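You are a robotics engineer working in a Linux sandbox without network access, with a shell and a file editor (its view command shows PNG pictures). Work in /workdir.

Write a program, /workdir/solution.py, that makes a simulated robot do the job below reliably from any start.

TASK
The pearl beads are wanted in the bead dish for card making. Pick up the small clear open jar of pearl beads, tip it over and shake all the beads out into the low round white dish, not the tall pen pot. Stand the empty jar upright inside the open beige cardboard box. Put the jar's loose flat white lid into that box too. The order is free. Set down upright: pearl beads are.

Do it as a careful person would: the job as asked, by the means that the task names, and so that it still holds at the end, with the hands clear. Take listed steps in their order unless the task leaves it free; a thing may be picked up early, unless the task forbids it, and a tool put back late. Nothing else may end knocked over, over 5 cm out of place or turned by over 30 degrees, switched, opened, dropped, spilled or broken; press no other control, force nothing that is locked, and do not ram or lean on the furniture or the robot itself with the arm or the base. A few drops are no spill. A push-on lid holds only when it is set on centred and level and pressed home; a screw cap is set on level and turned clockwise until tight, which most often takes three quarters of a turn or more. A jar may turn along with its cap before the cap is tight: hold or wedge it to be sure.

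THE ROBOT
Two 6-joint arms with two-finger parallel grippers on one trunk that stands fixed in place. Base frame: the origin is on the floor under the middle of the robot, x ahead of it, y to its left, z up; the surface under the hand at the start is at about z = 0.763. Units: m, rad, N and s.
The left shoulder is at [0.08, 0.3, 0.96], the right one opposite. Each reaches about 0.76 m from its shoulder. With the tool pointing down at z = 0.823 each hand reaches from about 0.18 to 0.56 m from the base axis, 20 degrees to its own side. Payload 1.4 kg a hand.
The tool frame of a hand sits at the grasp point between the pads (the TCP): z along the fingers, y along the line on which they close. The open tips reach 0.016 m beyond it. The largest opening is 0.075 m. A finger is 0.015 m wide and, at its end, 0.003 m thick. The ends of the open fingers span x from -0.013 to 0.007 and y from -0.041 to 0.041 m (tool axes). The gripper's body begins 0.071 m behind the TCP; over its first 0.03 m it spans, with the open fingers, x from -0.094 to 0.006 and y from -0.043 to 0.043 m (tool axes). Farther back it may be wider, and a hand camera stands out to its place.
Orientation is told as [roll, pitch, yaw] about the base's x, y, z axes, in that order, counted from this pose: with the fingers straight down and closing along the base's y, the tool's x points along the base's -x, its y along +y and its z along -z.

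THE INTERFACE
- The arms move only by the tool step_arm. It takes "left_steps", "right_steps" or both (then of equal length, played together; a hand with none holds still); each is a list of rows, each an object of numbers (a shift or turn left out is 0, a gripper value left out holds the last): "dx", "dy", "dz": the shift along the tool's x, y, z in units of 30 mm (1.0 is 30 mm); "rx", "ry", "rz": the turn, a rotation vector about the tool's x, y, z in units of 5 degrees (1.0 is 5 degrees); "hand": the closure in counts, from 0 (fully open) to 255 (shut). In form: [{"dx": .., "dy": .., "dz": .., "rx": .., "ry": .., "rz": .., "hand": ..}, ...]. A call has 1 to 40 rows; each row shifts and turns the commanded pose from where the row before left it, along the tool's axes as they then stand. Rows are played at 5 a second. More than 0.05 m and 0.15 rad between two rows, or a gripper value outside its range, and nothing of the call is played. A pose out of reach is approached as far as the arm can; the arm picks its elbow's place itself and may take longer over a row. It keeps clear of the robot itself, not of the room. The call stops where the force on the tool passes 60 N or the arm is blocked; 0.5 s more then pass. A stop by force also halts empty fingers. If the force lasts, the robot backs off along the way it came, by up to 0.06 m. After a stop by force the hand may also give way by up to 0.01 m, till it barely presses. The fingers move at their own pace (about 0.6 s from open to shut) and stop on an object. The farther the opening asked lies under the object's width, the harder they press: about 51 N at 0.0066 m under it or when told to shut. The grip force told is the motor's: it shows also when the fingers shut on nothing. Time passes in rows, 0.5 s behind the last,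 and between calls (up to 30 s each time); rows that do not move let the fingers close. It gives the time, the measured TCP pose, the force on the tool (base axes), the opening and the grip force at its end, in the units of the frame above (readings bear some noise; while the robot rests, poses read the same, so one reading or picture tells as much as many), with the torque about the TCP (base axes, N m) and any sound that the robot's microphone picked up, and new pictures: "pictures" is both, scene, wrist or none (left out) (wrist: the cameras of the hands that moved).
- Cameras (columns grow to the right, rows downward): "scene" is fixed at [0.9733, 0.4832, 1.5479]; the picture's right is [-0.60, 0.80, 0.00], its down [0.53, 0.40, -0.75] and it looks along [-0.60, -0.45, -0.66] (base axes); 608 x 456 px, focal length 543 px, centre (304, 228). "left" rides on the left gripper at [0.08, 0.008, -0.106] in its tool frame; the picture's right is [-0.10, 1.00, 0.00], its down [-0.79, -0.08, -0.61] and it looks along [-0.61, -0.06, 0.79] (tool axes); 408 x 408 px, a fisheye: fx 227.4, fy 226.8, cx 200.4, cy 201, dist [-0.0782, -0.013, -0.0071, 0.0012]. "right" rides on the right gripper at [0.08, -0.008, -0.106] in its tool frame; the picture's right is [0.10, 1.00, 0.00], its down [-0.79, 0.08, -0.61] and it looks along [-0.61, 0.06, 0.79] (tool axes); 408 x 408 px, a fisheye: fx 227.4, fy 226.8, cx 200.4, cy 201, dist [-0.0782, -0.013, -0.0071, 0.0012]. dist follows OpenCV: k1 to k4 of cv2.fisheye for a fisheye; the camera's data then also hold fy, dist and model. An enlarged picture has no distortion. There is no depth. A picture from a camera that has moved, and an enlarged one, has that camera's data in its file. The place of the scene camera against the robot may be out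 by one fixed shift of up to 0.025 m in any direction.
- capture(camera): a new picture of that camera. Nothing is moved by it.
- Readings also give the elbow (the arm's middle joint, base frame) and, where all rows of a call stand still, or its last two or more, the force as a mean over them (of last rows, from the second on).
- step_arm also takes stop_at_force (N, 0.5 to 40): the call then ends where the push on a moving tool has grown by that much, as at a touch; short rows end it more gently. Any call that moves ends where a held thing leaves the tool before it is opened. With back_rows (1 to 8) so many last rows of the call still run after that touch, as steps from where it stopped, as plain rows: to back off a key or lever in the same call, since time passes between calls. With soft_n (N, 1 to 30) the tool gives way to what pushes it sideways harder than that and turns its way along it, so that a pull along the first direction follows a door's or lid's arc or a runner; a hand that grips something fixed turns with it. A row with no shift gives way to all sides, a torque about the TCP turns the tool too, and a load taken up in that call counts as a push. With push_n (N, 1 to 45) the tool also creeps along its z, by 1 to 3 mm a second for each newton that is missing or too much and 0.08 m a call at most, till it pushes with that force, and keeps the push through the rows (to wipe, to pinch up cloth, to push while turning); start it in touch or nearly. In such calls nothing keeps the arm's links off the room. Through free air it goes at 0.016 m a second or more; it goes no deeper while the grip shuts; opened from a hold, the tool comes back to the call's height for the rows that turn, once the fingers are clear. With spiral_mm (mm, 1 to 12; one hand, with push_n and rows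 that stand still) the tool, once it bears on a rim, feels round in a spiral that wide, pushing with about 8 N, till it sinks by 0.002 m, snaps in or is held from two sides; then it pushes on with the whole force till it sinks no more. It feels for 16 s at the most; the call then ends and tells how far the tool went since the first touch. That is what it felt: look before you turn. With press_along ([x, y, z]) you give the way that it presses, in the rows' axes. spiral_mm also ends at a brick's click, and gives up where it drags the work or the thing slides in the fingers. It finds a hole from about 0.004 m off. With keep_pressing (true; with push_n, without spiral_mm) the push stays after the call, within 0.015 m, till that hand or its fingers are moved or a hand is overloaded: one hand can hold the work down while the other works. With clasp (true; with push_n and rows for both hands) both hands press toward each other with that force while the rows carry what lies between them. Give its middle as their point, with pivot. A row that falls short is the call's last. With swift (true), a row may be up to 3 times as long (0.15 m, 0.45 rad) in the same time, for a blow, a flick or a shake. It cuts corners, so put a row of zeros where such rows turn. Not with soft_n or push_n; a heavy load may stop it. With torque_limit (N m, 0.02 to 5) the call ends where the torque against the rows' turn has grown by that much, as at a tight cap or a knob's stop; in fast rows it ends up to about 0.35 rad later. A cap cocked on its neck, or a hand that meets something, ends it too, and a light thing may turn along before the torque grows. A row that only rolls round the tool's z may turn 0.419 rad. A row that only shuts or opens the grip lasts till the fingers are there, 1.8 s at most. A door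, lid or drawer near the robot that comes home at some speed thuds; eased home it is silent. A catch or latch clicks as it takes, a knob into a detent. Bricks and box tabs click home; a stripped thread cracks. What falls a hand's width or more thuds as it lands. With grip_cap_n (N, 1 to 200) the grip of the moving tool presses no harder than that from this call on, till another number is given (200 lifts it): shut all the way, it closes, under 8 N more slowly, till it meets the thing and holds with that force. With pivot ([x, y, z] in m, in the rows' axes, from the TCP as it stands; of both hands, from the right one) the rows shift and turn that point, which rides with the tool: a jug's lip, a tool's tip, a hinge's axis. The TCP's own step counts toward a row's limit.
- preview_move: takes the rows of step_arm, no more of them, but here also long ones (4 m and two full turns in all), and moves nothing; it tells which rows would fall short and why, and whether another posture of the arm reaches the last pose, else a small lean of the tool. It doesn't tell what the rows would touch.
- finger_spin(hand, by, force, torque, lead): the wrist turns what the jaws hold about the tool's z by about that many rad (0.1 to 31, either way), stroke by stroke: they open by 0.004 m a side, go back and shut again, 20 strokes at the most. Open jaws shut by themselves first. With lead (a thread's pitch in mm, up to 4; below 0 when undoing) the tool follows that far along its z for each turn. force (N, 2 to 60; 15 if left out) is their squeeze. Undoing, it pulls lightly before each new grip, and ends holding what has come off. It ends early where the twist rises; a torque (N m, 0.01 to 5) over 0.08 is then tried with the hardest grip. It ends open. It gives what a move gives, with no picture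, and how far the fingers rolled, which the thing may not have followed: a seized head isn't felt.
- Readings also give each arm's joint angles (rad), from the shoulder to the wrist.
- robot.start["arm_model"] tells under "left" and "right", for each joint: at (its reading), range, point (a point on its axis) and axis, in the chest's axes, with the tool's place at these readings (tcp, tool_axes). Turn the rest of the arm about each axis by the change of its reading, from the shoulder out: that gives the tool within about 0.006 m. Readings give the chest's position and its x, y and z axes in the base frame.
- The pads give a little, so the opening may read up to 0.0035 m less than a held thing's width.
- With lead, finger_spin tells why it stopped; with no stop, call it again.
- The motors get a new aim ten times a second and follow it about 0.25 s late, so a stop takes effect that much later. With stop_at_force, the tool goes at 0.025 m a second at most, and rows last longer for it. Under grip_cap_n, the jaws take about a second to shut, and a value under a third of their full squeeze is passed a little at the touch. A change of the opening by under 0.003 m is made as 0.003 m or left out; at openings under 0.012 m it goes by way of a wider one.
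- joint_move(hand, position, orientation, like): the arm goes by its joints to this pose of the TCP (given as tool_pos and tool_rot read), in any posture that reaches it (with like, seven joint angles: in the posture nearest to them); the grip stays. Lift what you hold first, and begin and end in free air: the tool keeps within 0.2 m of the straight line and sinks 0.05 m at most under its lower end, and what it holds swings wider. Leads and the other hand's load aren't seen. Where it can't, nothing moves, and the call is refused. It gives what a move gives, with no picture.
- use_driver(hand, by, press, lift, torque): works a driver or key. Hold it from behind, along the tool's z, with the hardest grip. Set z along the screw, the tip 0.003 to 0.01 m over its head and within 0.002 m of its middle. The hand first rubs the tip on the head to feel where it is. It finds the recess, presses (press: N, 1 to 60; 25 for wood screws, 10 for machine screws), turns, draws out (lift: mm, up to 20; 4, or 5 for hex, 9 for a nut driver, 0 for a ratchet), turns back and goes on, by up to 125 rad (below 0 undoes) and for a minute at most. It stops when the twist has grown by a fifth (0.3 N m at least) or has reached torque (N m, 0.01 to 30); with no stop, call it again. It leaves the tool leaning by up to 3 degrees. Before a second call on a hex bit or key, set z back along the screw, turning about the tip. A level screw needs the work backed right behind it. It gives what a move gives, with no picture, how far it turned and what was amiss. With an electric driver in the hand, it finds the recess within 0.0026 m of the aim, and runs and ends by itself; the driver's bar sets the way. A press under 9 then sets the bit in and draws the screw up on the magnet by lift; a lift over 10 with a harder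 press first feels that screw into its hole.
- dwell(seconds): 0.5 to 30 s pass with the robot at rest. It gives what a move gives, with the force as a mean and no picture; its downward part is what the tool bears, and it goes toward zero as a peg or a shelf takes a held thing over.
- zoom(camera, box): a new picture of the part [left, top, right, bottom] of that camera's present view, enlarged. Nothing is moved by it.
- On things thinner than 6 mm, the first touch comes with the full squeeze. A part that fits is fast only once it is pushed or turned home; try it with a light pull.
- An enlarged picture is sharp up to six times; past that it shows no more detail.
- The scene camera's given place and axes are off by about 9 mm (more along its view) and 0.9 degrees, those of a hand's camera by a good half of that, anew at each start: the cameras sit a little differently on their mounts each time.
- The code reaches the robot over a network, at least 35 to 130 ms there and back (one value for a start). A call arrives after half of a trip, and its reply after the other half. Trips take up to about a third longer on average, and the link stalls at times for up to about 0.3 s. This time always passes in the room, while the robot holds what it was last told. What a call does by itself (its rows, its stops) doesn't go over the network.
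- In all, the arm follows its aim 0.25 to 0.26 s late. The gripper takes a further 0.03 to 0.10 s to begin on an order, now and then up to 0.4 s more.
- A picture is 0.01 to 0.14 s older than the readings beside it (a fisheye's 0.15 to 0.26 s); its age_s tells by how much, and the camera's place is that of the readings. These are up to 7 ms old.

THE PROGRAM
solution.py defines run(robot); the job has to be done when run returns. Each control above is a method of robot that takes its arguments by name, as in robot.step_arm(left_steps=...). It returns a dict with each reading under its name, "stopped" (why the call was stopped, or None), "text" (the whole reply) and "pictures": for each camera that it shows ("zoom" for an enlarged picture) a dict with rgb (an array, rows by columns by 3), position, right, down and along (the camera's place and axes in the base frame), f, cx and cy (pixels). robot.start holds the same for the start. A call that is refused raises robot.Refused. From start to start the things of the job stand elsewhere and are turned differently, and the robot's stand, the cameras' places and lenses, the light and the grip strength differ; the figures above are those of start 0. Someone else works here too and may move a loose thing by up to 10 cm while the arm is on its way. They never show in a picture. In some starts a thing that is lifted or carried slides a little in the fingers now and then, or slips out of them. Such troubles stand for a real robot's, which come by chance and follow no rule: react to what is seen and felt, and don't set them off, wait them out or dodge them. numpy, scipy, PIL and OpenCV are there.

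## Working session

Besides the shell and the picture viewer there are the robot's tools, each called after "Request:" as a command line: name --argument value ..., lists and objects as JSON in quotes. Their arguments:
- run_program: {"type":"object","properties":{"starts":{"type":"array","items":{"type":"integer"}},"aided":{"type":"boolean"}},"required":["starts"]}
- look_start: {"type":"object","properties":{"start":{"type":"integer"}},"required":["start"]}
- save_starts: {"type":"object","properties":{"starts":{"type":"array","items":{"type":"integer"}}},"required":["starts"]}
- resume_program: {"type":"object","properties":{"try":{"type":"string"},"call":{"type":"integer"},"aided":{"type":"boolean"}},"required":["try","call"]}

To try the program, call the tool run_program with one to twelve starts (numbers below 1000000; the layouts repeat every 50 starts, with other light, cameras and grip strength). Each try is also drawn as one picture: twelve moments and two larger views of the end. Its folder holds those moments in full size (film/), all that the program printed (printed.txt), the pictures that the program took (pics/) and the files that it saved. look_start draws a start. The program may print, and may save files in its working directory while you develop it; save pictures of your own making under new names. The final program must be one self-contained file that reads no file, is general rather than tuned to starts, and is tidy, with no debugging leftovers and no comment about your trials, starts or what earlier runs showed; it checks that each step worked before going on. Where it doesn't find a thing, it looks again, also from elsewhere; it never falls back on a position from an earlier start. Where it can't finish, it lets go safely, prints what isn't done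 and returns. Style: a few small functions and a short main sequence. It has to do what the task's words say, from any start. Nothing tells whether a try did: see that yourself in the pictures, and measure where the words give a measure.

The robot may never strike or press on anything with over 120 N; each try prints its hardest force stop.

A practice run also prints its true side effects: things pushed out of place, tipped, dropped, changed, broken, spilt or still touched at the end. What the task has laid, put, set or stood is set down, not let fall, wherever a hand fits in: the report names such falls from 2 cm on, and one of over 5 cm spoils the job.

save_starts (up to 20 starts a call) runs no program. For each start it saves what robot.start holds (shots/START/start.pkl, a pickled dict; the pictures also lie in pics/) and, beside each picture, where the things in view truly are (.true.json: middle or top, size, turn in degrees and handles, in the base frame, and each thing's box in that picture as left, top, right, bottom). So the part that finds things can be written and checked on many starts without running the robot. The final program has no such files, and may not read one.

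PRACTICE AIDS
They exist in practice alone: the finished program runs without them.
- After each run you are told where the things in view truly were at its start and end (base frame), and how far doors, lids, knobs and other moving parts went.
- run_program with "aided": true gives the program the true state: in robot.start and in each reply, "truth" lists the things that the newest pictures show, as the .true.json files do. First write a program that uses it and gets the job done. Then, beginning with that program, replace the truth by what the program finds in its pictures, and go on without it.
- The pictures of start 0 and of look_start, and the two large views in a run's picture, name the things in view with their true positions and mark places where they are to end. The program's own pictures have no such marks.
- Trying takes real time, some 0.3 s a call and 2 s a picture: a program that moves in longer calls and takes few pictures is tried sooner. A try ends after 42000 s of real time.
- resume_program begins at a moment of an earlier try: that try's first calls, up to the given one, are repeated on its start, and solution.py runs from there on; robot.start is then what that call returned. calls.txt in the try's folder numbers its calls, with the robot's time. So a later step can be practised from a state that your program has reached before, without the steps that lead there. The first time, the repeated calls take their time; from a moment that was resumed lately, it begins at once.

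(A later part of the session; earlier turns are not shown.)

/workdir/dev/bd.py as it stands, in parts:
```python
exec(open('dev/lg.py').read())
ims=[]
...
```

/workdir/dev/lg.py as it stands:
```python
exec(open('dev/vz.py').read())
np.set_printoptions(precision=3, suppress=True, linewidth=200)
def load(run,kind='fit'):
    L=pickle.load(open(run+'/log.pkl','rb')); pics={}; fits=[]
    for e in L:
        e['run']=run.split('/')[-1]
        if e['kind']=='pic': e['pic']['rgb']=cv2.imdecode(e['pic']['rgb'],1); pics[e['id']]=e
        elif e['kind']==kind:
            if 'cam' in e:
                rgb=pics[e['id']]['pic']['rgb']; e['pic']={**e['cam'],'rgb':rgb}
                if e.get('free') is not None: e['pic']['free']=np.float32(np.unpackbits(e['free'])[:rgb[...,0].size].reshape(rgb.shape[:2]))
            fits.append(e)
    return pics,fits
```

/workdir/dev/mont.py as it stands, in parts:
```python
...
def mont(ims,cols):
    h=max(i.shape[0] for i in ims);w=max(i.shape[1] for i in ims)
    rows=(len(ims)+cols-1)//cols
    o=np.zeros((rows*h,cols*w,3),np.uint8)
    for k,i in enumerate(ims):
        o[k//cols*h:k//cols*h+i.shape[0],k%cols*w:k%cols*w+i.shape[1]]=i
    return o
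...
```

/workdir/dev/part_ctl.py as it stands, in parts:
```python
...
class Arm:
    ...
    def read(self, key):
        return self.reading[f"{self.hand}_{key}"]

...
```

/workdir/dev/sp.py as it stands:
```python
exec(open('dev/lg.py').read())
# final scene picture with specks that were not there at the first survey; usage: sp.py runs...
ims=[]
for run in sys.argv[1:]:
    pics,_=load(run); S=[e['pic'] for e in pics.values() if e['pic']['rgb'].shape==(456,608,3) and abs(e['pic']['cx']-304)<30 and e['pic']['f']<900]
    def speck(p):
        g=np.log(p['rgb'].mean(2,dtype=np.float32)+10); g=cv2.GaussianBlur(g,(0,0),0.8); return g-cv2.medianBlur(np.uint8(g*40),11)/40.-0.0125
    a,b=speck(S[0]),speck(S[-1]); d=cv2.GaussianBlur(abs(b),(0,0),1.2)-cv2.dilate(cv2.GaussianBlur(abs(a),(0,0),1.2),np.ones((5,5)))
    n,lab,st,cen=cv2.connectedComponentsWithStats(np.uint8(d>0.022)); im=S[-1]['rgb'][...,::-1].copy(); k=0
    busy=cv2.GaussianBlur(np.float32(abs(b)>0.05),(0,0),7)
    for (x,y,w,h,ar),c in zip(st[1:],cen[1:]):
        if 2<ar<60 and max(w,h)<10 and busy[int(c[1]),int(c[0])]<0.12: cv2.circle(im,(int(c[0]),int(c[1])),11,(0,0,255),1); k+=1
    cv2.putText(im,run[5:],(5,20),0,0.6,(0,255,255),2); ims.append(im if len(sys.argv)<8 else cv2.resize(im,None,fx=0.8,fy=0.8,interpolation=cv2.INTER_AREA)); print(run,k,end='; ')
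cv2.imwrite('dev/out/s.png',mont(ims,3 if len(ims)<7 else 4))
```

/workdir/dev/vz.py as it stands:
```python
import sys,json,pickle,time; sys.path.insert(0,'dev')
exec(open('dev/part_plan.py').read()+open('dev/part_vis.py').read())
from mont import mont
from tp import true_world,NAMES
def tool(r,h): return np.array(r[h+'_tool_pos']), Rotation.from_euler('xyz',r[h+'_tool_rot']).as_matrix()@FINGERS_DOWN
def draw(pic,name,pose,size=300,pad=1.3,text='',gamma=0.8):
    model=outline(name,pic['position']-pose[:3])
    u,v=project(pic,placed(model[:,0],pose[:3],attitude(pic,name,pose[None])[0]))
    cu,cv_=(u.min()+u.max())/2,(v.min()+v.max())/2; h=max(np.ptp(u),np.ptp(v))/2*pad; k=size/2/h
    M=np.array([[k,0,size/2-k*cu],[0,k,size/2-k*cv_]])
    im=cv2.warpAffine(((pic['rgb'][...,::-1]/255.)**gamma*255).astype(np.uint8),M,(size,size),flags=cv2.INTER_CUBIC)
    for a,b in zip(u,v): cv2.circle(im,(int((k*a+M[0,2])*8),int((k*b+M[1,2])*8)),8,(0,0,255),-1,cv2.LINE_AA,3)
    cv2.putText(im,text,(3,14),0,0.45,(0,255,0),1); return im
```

```bash
cd /workdir && sed -n 680,1020p dev/clean.py
```

```text
    return max(options, key=lambda o: o[1], default=(None, 0))


def look_around(robot, arms, table):
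    """Finds what stands on the table: by the scene camera, again with the arms farther off, then by the hands."""
    held, world, found = [arm.held for arm in arms], table.world, {}
    names = [name for name in ("box", "dish", "jar", "lid") if name not in held and not in_box(name, world)]
    for wide in (False, True):
        if any(name not in found and not (wide and name in world) for name in names):
            for arm in arms:
                park(arm, wide)
            survey(robot, table, [name for name in names if name not in found], found)
    if table.landmark in found:
        table.shift((world[table.landmark] - found[table.landmark])[:3] - table.scene_error)
    table.landmark = None
    for name, place in found.items():
        table.note(name, place + np.r_[table.scene_error, 0])
    lookouts = [world["box"][:3]] if "box" in world else []
    for point in lookouts + [WORK_AREA[0] + [x, y, 0] for x, y in ((0, 0.12), (-0.08, 0.32), (0.1, -0.05), (-0.08, -0.28))]:
        missing = [name for name in names if name not in world]
        if missing:
            arm = look_at(arms, point)
            pic = arm.picture()
            for name in missing:
                place, share = search(arm, pic, name, (point, 0.2, 0.2))
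                if share > SURE:
                    table.note(name, place)
    if any(name not in world for name in names):
        table.ruled_out.clear()
        raise Trouble("not found: " + ", ".join(name for name in names if name not in world))
    if table.spots is None:
        table.spots = spots_between(world)


def home_in(arm, table, name, doubt):
    """Measures a thing's place with the hand's camera, and returns the tilt that it seems to have."""
    pic, old = arm.picture(), table.world[name].copy()
    place, share = sight(arm, pic, name, old, doubt)
    if share < SURE and doubt > 0.01:
        place, share = max((place, share), search(arm, pic, name, (old[:3], 0.13, 0.13)), key=lambda o: o[1])
    if share < SEEN:
        if doubt > 0.01:
            table.ruled_out[name] = table.world.pop(name) - np.r_[table.scene_error, 0]
        raise Trouble(f"the {name} is not where it was")
    if np.linalg.norm(place[:2] - old[:2]) > 0.03:
        table.note(name, place)
        table.landmark = name
        raise Trouble(f"the {name} stands elsewhere")
    table.shift(place[:3] - old[:3])
    table.note(name, place)
    return place[4:]


def check_hold(arm):
    """Looks whether the held thing has slid in the fingers, and follows it."""
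    pic = seen_from(arm.picture(blank_held=False), *arm.held_frame())
    field = edge_field(pic)
    _, unmoved = fit(pic, field, arm.held, np.zeros(6), [0.0012, 0.001, 0.001, 0, 1.2, 2.5])
    pose, moved = fit(pic, field, arm.held, np.zeros(6), [0.006, 0.001, 0.006, 0, 1.2, 5])
    if moved > unmoved + 0.02 + 5 * np.linalg.norm(pose[:3]) + 0.006 * abs(pose[5]):
        tilt = turn("XY", pose[4:])
        arm.hold = (arm.hold[0] - pose[:3]) @ tilt, tilt.T @ arm.hold[1] if abs(pose[5]) > 8 else arm.hold[1]


# ---------------------------------------------------------------- handling
def pick(arms, table, name):
    """Picks a thing up, with the hand and grip that suit what follows, and returns that arm."""
    world = table.world
    margin, hand, lean = plan_grip(name, world, table.spots, table.full)
    arm = next(arm for arm in arms if arm.hand == hand)
    for other in arms:
        if other is not arm:
            park(other)

    def best_grip():
        margins, headings = rate_grips(hand, name, [world[name]], world)
        return margins[0, lean], headings[0, lean]

    p, R = grip_pose(name, world[name][:3], best_grip()[1], LEANS[lean])
    arm.go_near(p + (HOVER + 0.01) * way_out(R), R, step=0.035)
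    vertical = turn("XY", home_in(arm, table, name, 0.02))[:, 2]
    margin, heading = best_grip()
    if margin < -0.008:
        table.landmark = name
        raise Trouble(f"no safe grip on the {name}")
    axes = turn("Z", heading)
    levelling = axes @ turn("X", -np.degrees(vertical @ axes[:, 1])) @ axes.T
    grip, R = grip_pose(name, np.zeros(3), heading, LEANS[lean])
    arm.go_near(world[name][:3] + grip + HOVER * way_out(R), levelling @ R, step=0.02)
    edge_on = name == "lid" and LEANS[lean] >= 40  # from so low the camera would not see the lid's top
    for rise, doubt in ((0.017 + HEIGHT[name] / 2, 0.008), (0.018 if edge_on else 0.006, 0.004)):
        arm.go(world[name][:3] + grip + rise * way_out(R), levelling @ R, 0.012, 0.003)
        home_in(arm, table, name, doubt)
    arm.go(world[name][:3] + grip, levelling @ R, 0.008, 0.002)
    p, R = arm.pose()
    if np.linalg.norm(world[name][:3] + grip - p) > 0.012:
        raise Trouble(f"the hand does not get to the {name}")
    arm.fingers(0)
    if not FIRM < arm.read("grip_width") < 0.063:
        raise Trouble(f"the fingers missed the {name}")
    arm.held, arm.hold = name, ((p - world[name][:3]) @ axes * [1, 0, 1], axes.T @ levelling.T @ R)
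    arm.go_near(p + HOVER * way_out(R), R, step=0.012)
    check_hold(arm)
    return arm


def let_go(arm):
    """Opens the fingers a little, draws them up and away, and opens them fully."""
    arm.held = None
    arm.fingers(0.069)
    p, R = arm.pose()
    arm.go_near(p + HOVER * way_out(R), R, step=0.012)
    arm.fingers(0.075)


def set_down(arm, table, spot, heading, doubt):
    """Sets the held thing on a spot, feeling for the surface."""
    p, R = arm.holding_pose(spot, heading)
    arm.go_near(p + HOVER * way_out(R), R, within=0.005)
    arm.go(p + 0.06 * way_out(R), R, 0.012, 0.003)
    arm.go(p + doubt * UP, R, 0.012, 0.006)
    if not arm.lower(p[2], doubt):
        raise Trouble(f"the {arm.held} does not come to rest where it should")
    table.world[arm.held] = np.r_[arm.held_frame()[0], 0]
    let_go(arm)


def put(arm, table):
    """Sets the held thing into the box, or on the way to its aim where a new grip is needed."""
    name, world = arm.held, table.world
    margin, spot, heading = plan_put(arm.hand, arm.lean(), name, world, table.spots, table.full)
    if in_box(name, {**world, name: spot}):
        p, R = arm.holding_pose(spot, heading)
        arm.go_near(p + HOVER * way_out(R) + 0.02 * UP - 0.1 * R[:, 2] * [1, 1, 0], R)
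        check_hold(arm)
        home_in(arm, table, "box", 0.015)
        margin, spot, heading = plan_put(arm.hand, arm.lean(), name, world, table.spots, table.full)
    if margin < -0.008:
        raise Trouble(f"no safe place for the {name}")
    set_down(arm, table, spot, heading, 0.018 if in_box(name, {**world, name: spot}) else 0.028)
    if in_box(name, world):
        table.unchecked.add(name)
    else:
        home_in(arm, table, name, 0.008)


def put_aside(arm, table):
    """Sets the held thing on the nearest free place of the table, however it hangs in the fingers."""
    below = np.r_[arm.held_frame()[0][:2], table.spots[0, 2]]
    spots = np.vstack([table.spots, table.world[arm.held][:3]])
    margins, headings = rate_table(arm.held, table.world, spots, {hand: 1 for hand in BASES})[1][arm.hand]
    i = (np.minimum(margins[:, arm.lean()], 0.015) - 0.04 * np.linalg.norm(spots - below, axis=1)).argmax()
    set_down(arm, table, spots[i], headings[i, arm.lean()], 0.045)


class PourPath:
    """The poses of one pour, which follow what is learnt of the dish's place and of the grip."""

    def __init__(self, arm, table):
        self.arm, self.table = arm, table
        _, self.toward, self.spin = plan_pour(arm.hand, table.world, arm.hold)

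    def between(self, first, last, shift=0):
        p, R, _ = pour_poses(self.table.world, self.arm.hold, self.toward, self.spin)
        step = 1 if last >= first else -1
        return [(p[i, 0] + shift, R[i, 0]) for i in range(first // 5, last // 5 + step, step)]

    def at(self, tilt, shift=0):
        return self.between(tilt, tilt, shift)[0]


def take_aim(arm, table, path):
    """Tips the jar part way beside the dish and measures the dish from there; returns the tilt that it seems to have."""
    beside = beyond_dish(path.toward)
    arm.follow(path.between(5, LOOK_TILT, beside))
    check_hold(arm)
    for doubt in (0.02, 0.007):
        arm.go(*path.at(LOOK_TILT, beside), 0.012)
        seeming_tilt = home_in(arm, table, "dish", doubt)
    if min(joint_room(arm.hand, p, R) for p, R in path.between(LOOK_TILT, FULL_TILT)) < 0:
        raise Trouble("the arm can't follow this pour")
    return seeming_tilt


def tip_over(arm, table, path, seeming_tilt):
    """Tips the jar slowly, and keeps its lip over the dish by what shows of that through the jar."""
    arm.go(*path.at(LOOK_TILT), 0.012, 0.004)
    arm.follow(path.between(LOOK_TILT + 5, 65))
    for tilt in range(70, FULL_TILT + 1, 5):
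        arm.go(*path.at(tilt), 0.005, 0.005)
        if 80 <= tilt <= 100:
            dish = table.world["dish"]
            pic = arm.picture(blank_held=False, around=(dish[:3] + HEIGHT["dish"] * UP, 75))
            pose, share = fit(pic, edge_field(pic), "dish", np.r_[dish, seeming_tilt], [0.007, 0.007, 0.004, 0, 1.5, 1.5])
            if share > GLIMPSED:
                table.shift((levelled(arm, pose)[:3] - dish[:3]) * [0.45, 0.45, 0.2])
            elif tilt == 80:
                raise Trouble("the dish is not under the jar")


def sees_bead(arm):
    """Whether a bead lies in the low corner of the tipped jar."""
    foot, axes = arm.held_frame()
    axes = axes @ turn("Z", np.degrees(np.arctan2(-axes[2, 1], -axes[2, 0])))
    pic = arm.picture(blank_held=False, around=(foot + axes @ [0.02, 0, 0.008], 55))
    return bead_likeness(seen_from(pic, foot, axes)) > 0.38


def shake_out(arm, path):
    """Shakes the tipped jar, then rocks it to give the last beads a run over its shoulder; true if it is then empty."""
    for swing in np.outer([0.01, 0.012], turn("Z", path.toward)[:, 0]):
        arm.follow([path.at(FULL_TILT, swing), path.at(FULL_TILT, -swing)] * 3 + [path.at(FULL_TILT)])
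    higher = 0.005 * UP
    arm.follow(path.between(FULL_TILT - 5, 75, higher))
    for rest in (75, 80, 70):
        for _ in range(2):
            arm.follow(path.between(90, 120, higher)[::3])
            arm.follow(path.between(115, rest, higher))
        check_hold(arm)
        if not sees_bead(arm):
            return True
    return False


def tip_back(arm, path):
    """Rights the jar along the pouring path, so that the lip stays over the dish while beads may still come."""
    (p, R), poses = arm.pose(), path.between(0, FULL_TILT)
    i = np.argmax([np.trace(axes.T @ R) for _, axes in poses])
    rises = np.interp(POUR_TILTS, [0, 90, FULL_TILT], [0.02, 0.01, 0])[:, None] * UP
    arm.follow([(q + p - poses[i][0] + rises[k], axes) for k, (q, axes) in enumerate(poses[:i + 1])][::-1])


def pour(arm, table):
    """Empties the held jar into the dish."""
    path = PourPath(arm, table)
    arm.go(*path.at(0, beyond_dish(path.toward)), 0.02)
    try:
        tip_over(arm, table, path, take_aim(arm, table, path))
        table.beads_left = not shake_out(arm, path)
        table.pours += 1
    finally:
        if arm.read("grip_width") > EMPTY:
            tip_back(arm, path)


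def can_pour(arm, table):
    """Whether the present grip serves for pouring about as well as a new one would."""
    margin = plan_pour(arm.hand, table.world, arm.hold)[0]
    return margin >= AMPLE or margin + 0.004 >= plan_put(arm.hand, arm.lean(), "jar", table.world, table.spots, True)[0]


def check_places(arms, table):
    """Looks where the things are that left the hand in or over the box; what is not seen there is looked for anew."""
    world = table.world
    for view in (0, 1, -1):
        if table.unchecked:
            arm = look_at(arms, world["box"][:3], view)
            home_in(arm, table, "box", 0.015)
            pic = arm.picture()
            pic = blanked(pic, near_walls(world["box"], pic["position"]))
            for name in list(table.unchecked):
                place, share = sight(arm, pic, name, world[name], 0.012)
                if share > SEEN:
                    table.note(name, place)
                    table.unchecked.remove(name)
            park(arm)
    for name in table.unchecked:
        del world[name]
    table.unchecked.clear()


def recover(arms, table):
    """Opens the fingers that hold nothing, and sets down what is no longer held firmly."""
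    for arm in arms:
        arm.reading = arm.robot.dwell(seconds=0.5)
        if arm.held and arm.read("grip_width") <= EMPTY:
            table.world[arm.held] = np.r_[arm.held_frame()[0][:2], table.spots[0, 2], 0]
            if in_box(arm.held, table.world):
                table.unchecked.add(arm.held)
            arm.held = None
        if not arm.held:
            arm.fingers(0.075)
        elif arm.read("grip_width") <= FIRM:
            put_aside(arm, table)


def next_step(robot, arms, table):
    """Takes the lid, or else the jar, one move nearer to its end."""
    look_around(robot, arms, table)
    if not table.unchecked:
        arm = next((arm for arm in arms if arm.held), None) or pick(arms, table, "jar" if in_box("lid", table.world) else "lid")
        while arm.held == "jar" and table.full and can_pour(arm, table):
            pour(arm, table)
        put(arm, table)
    check_places(arms, table)


def give_up(arms, table):
    """Sets down what is still held, and takes the hands away."""
    for arm in arms:
        if arm.held:
            put_aside(arm, table)
        park(arm)


def attempt(robot, step, *arguments):
    """Runs a step, and tells whether it went without trouble."""
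    try:
        step(*arguments)
        return True
    except (Trouble, robot.Refused) as trouble:
        print("Trouble:", trouble)
        return False


def run(robot):
    arms, table = [Arm(robot, hand) for hand in BASES], Table()

    def boxed(name):
        return in_box(name, table.world) and name not in table.unchecked and name not in [arm.held for arm in arms]

    for arm in arms:
        arm.calibrate()
    for _ in range(14):
        if not attempt(robot, next_step, robot, arms, table):
            attempt(robot, recover, arms, table)
        if boxed("lid") and boxed("jar"):
            break
    else:
        attempt(robot, give_up, arms, table)
    for job, done in (("emptying the jar into the dish", not table.beads_left),
                      ("standing the jar in the box", boxed("jar")), ("putting the lid into the box", boxed("lid"))):
        if not done:
            print("Not done:", job)
```

```bash
cd /workdir && python dev/sp.py runs/030_start*
```

```text
runs/030_start220 2; runs/030_start223 4; runs/030_start224 1; runs/030_start225 1; runs/030_start226 4; runs/030_start227 3; runs/030_start228 6; runs/030_start229 4; runs/030_start230 9; runs/030_start231 2; runs/030_start232 10; runs/030_start233 3; 
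```

View /workdir/dev/out/s.png

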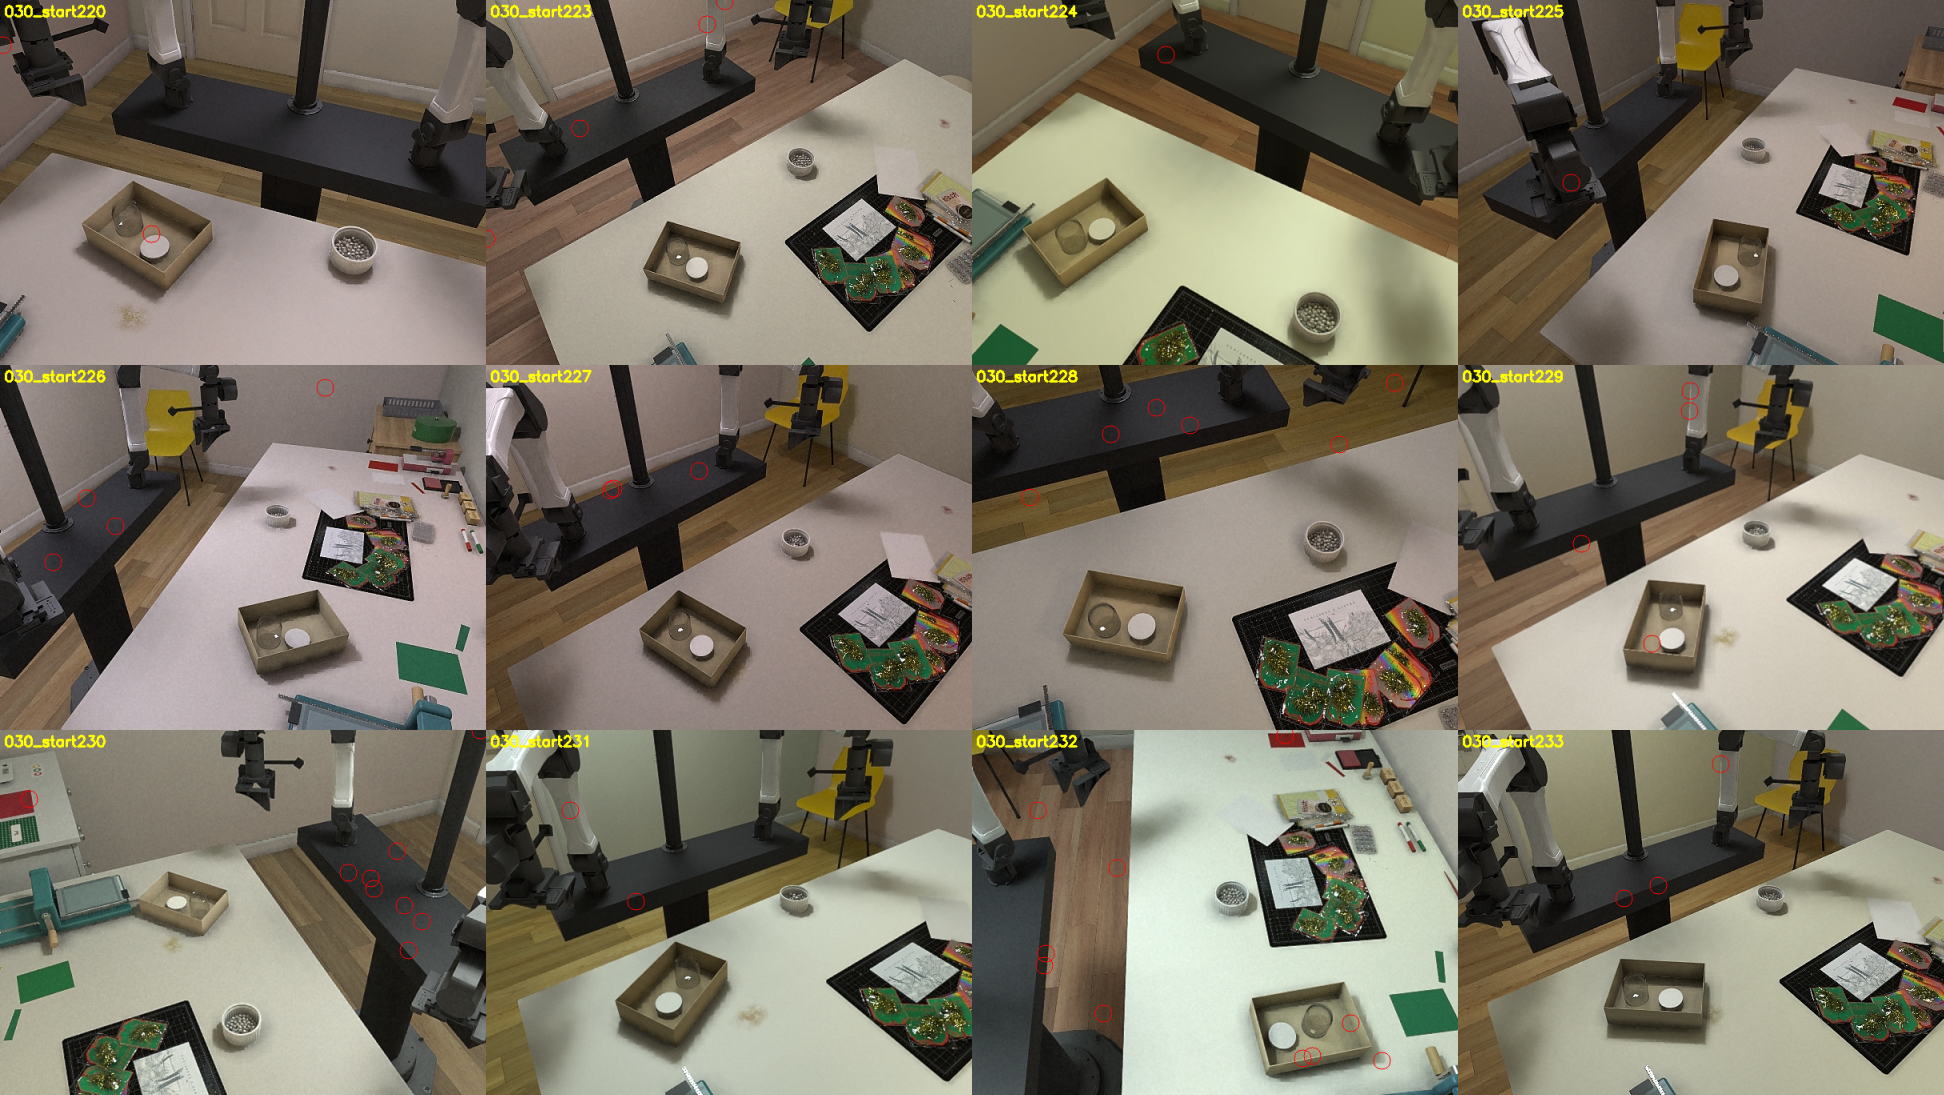

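```bash
cd /workdir && cat dev/lg.py | head -30; python - <<'E'
exec(open('dev/lg.py').read())
import glob
ims=[]
for r in sorted(glob.glob('runs/030_start*')):
    im=cv2.imread(r+'/end_jar.png'); im=cv2.resize(im,(400,400)); cv2.putText(im,r[-3:],(5,20),0,0.6,(0,255,255),2); ims.append(im)
cv2.imwrite('dev/out/s.png',mont(ims,4))
E
```

```text
exec(open('dev/vz.py').read())
np.set_printoptions(precision=3, suppress=True, linewidth=200)
def load(run,kind='fit'):
    L=pickle.load(open(run+'/log.pkl','rb')); pics={}; fits=[]
    for e in L:
        e['run']=run.split('/')[-1]
        if e['kind']=='pic': e['pic']['rgb']=cv2.imdecode(e['pic']['rgb'],1); pics[e['id']]=e
        elif e['kind']==kind:
            if 'cam' in e:
                rgb=pics[e['id']]['pic']['rgb']; e['pic']={**e['cam'],'rgb':rgb}
                if e.get('free') is not None: e['pic']['free']=np.float32(np.unpackbits(e['free'])[:rgb[...,0].size].reshape(rgb.shape[:2]))
            fits.append(e)
    return pics,fits
```

View /workdir/dev/out/s.png

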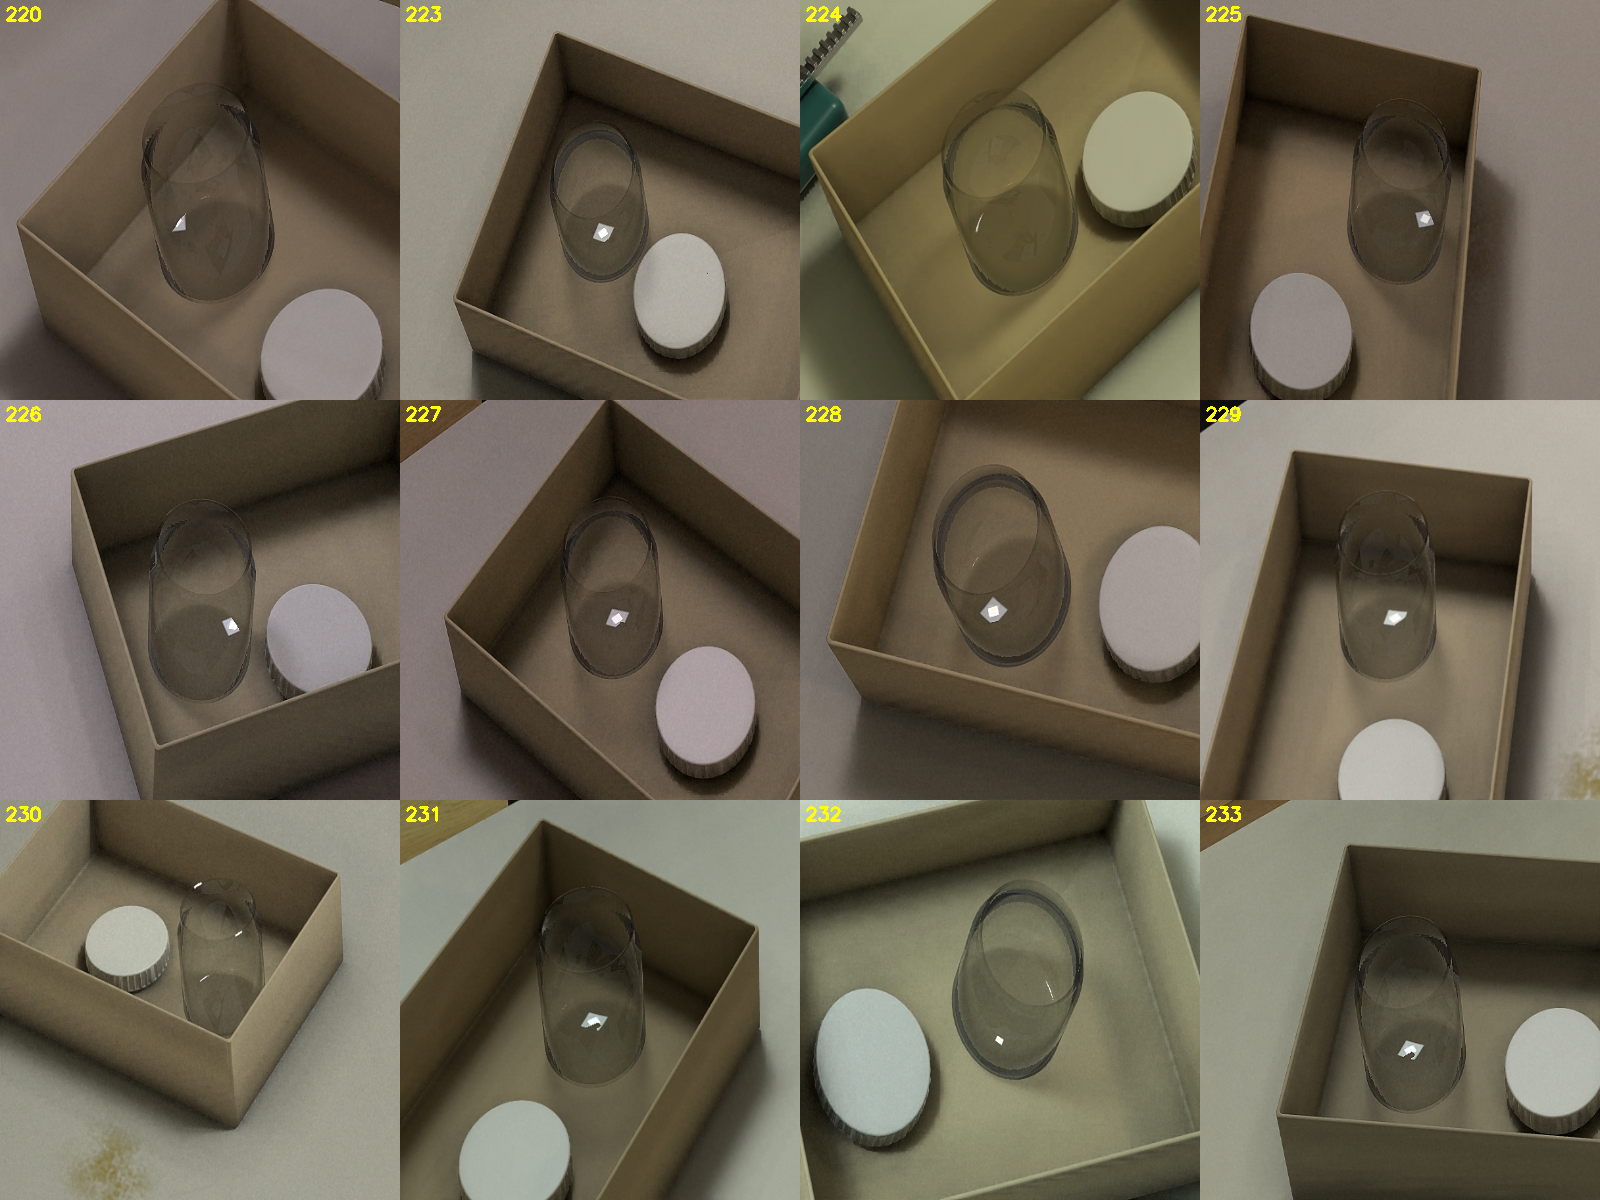

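```bash
cd /workdir && grep -n "reach\]" runs/030_start225/detail.txt; . dev/s.sh; cat dev/s.sh; s 030_start225 135 160
```

```text
52:  #100 [reach] shake_out<pour<next_step left -0.08 end -0.0
54:  #101 [reach] shake_out<pour<next_step left -0.09 end -0.0
s () 
{ 
    awk -v a=$2 -v b=$3 '{n=$0; sub(/^[! ] #/,"",n); n=n+0; if(n>=a&&n<=b) print}' runs/$1/detail.txt | sed 's/ 0\. \+/ /; s/, /,/g' | cut -c1-125;
    echo
}
  #135 sight<home_in<pick jar 0.67 d=[2,7,1] [0.  5.1 0.1] off [0,17,14]
  #138 sight<home_in<pick jar 0.65 d=[0,3,1] [0.  4.8 1.3] off [-1,11,14]
  #141 t=216.6 fingers right 0 w=0.0562 F=[-2.5,-1.0,1.2]
  #144 check_hold<pick<next_step jar 0.53 d=[1,2,1] [ 0.4 -4.2] 
  #144 check_hold<pick<next_step jar 0.53 d=[1,2,1] [ 0.3 -4.8] 
  #144   hold jar bel-true [1,6,15] tilt bel 3 true 0
  #144 plan_put ['right','jar'] 16 [ 0.611 -0.255  0.773] 28.662621496206587
  #146 check_hold<put<next_step jar 0.50 d=[-1,1,-1] [ -2.4  1.1] 
  #146 check_hold<put<next_step jar 0.50 d=[-1,1,-1] [ -2.4  1.9] 
  #146   hold jar bel-true [2,-4,12] tilt bel 1 true 1
  #147 sight<home_in<put box 0.57 d=[12,11,4] [13.5  2.  -3.6] off [9,5,18]
  #147   => home_in box 0.23 d [-5,-3,3] off [-38,-88,17]
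  #147   => home_in box 0.36 d [-6,14,2] off [11,-31,16]
  #147   => home_in box 0.25 d [13,-27,9] off [10,-132,23]
  #147   => home_in box 0.2 d [18,0,6] off [65,-46,20]
  #147 plan_put ['right','jar'] 16 [ 0.613 -0.25   0.773] 29.142379887190497
  #155 lower jar dz -17 vs expected 3 True F [-0.9,-0.4,3.8] true over table 4 tilt 3
  #156 t=243.6 fingers right 0.069 w=0.0691 F=[-1.0,0.2,2.3]
  #157 [truth] jar moved by [-2,2,0] tilt 0
  #159 t=249.4 fingers right 0.075 w=0.0749 F=[3.1,0.2,-1.7]
```

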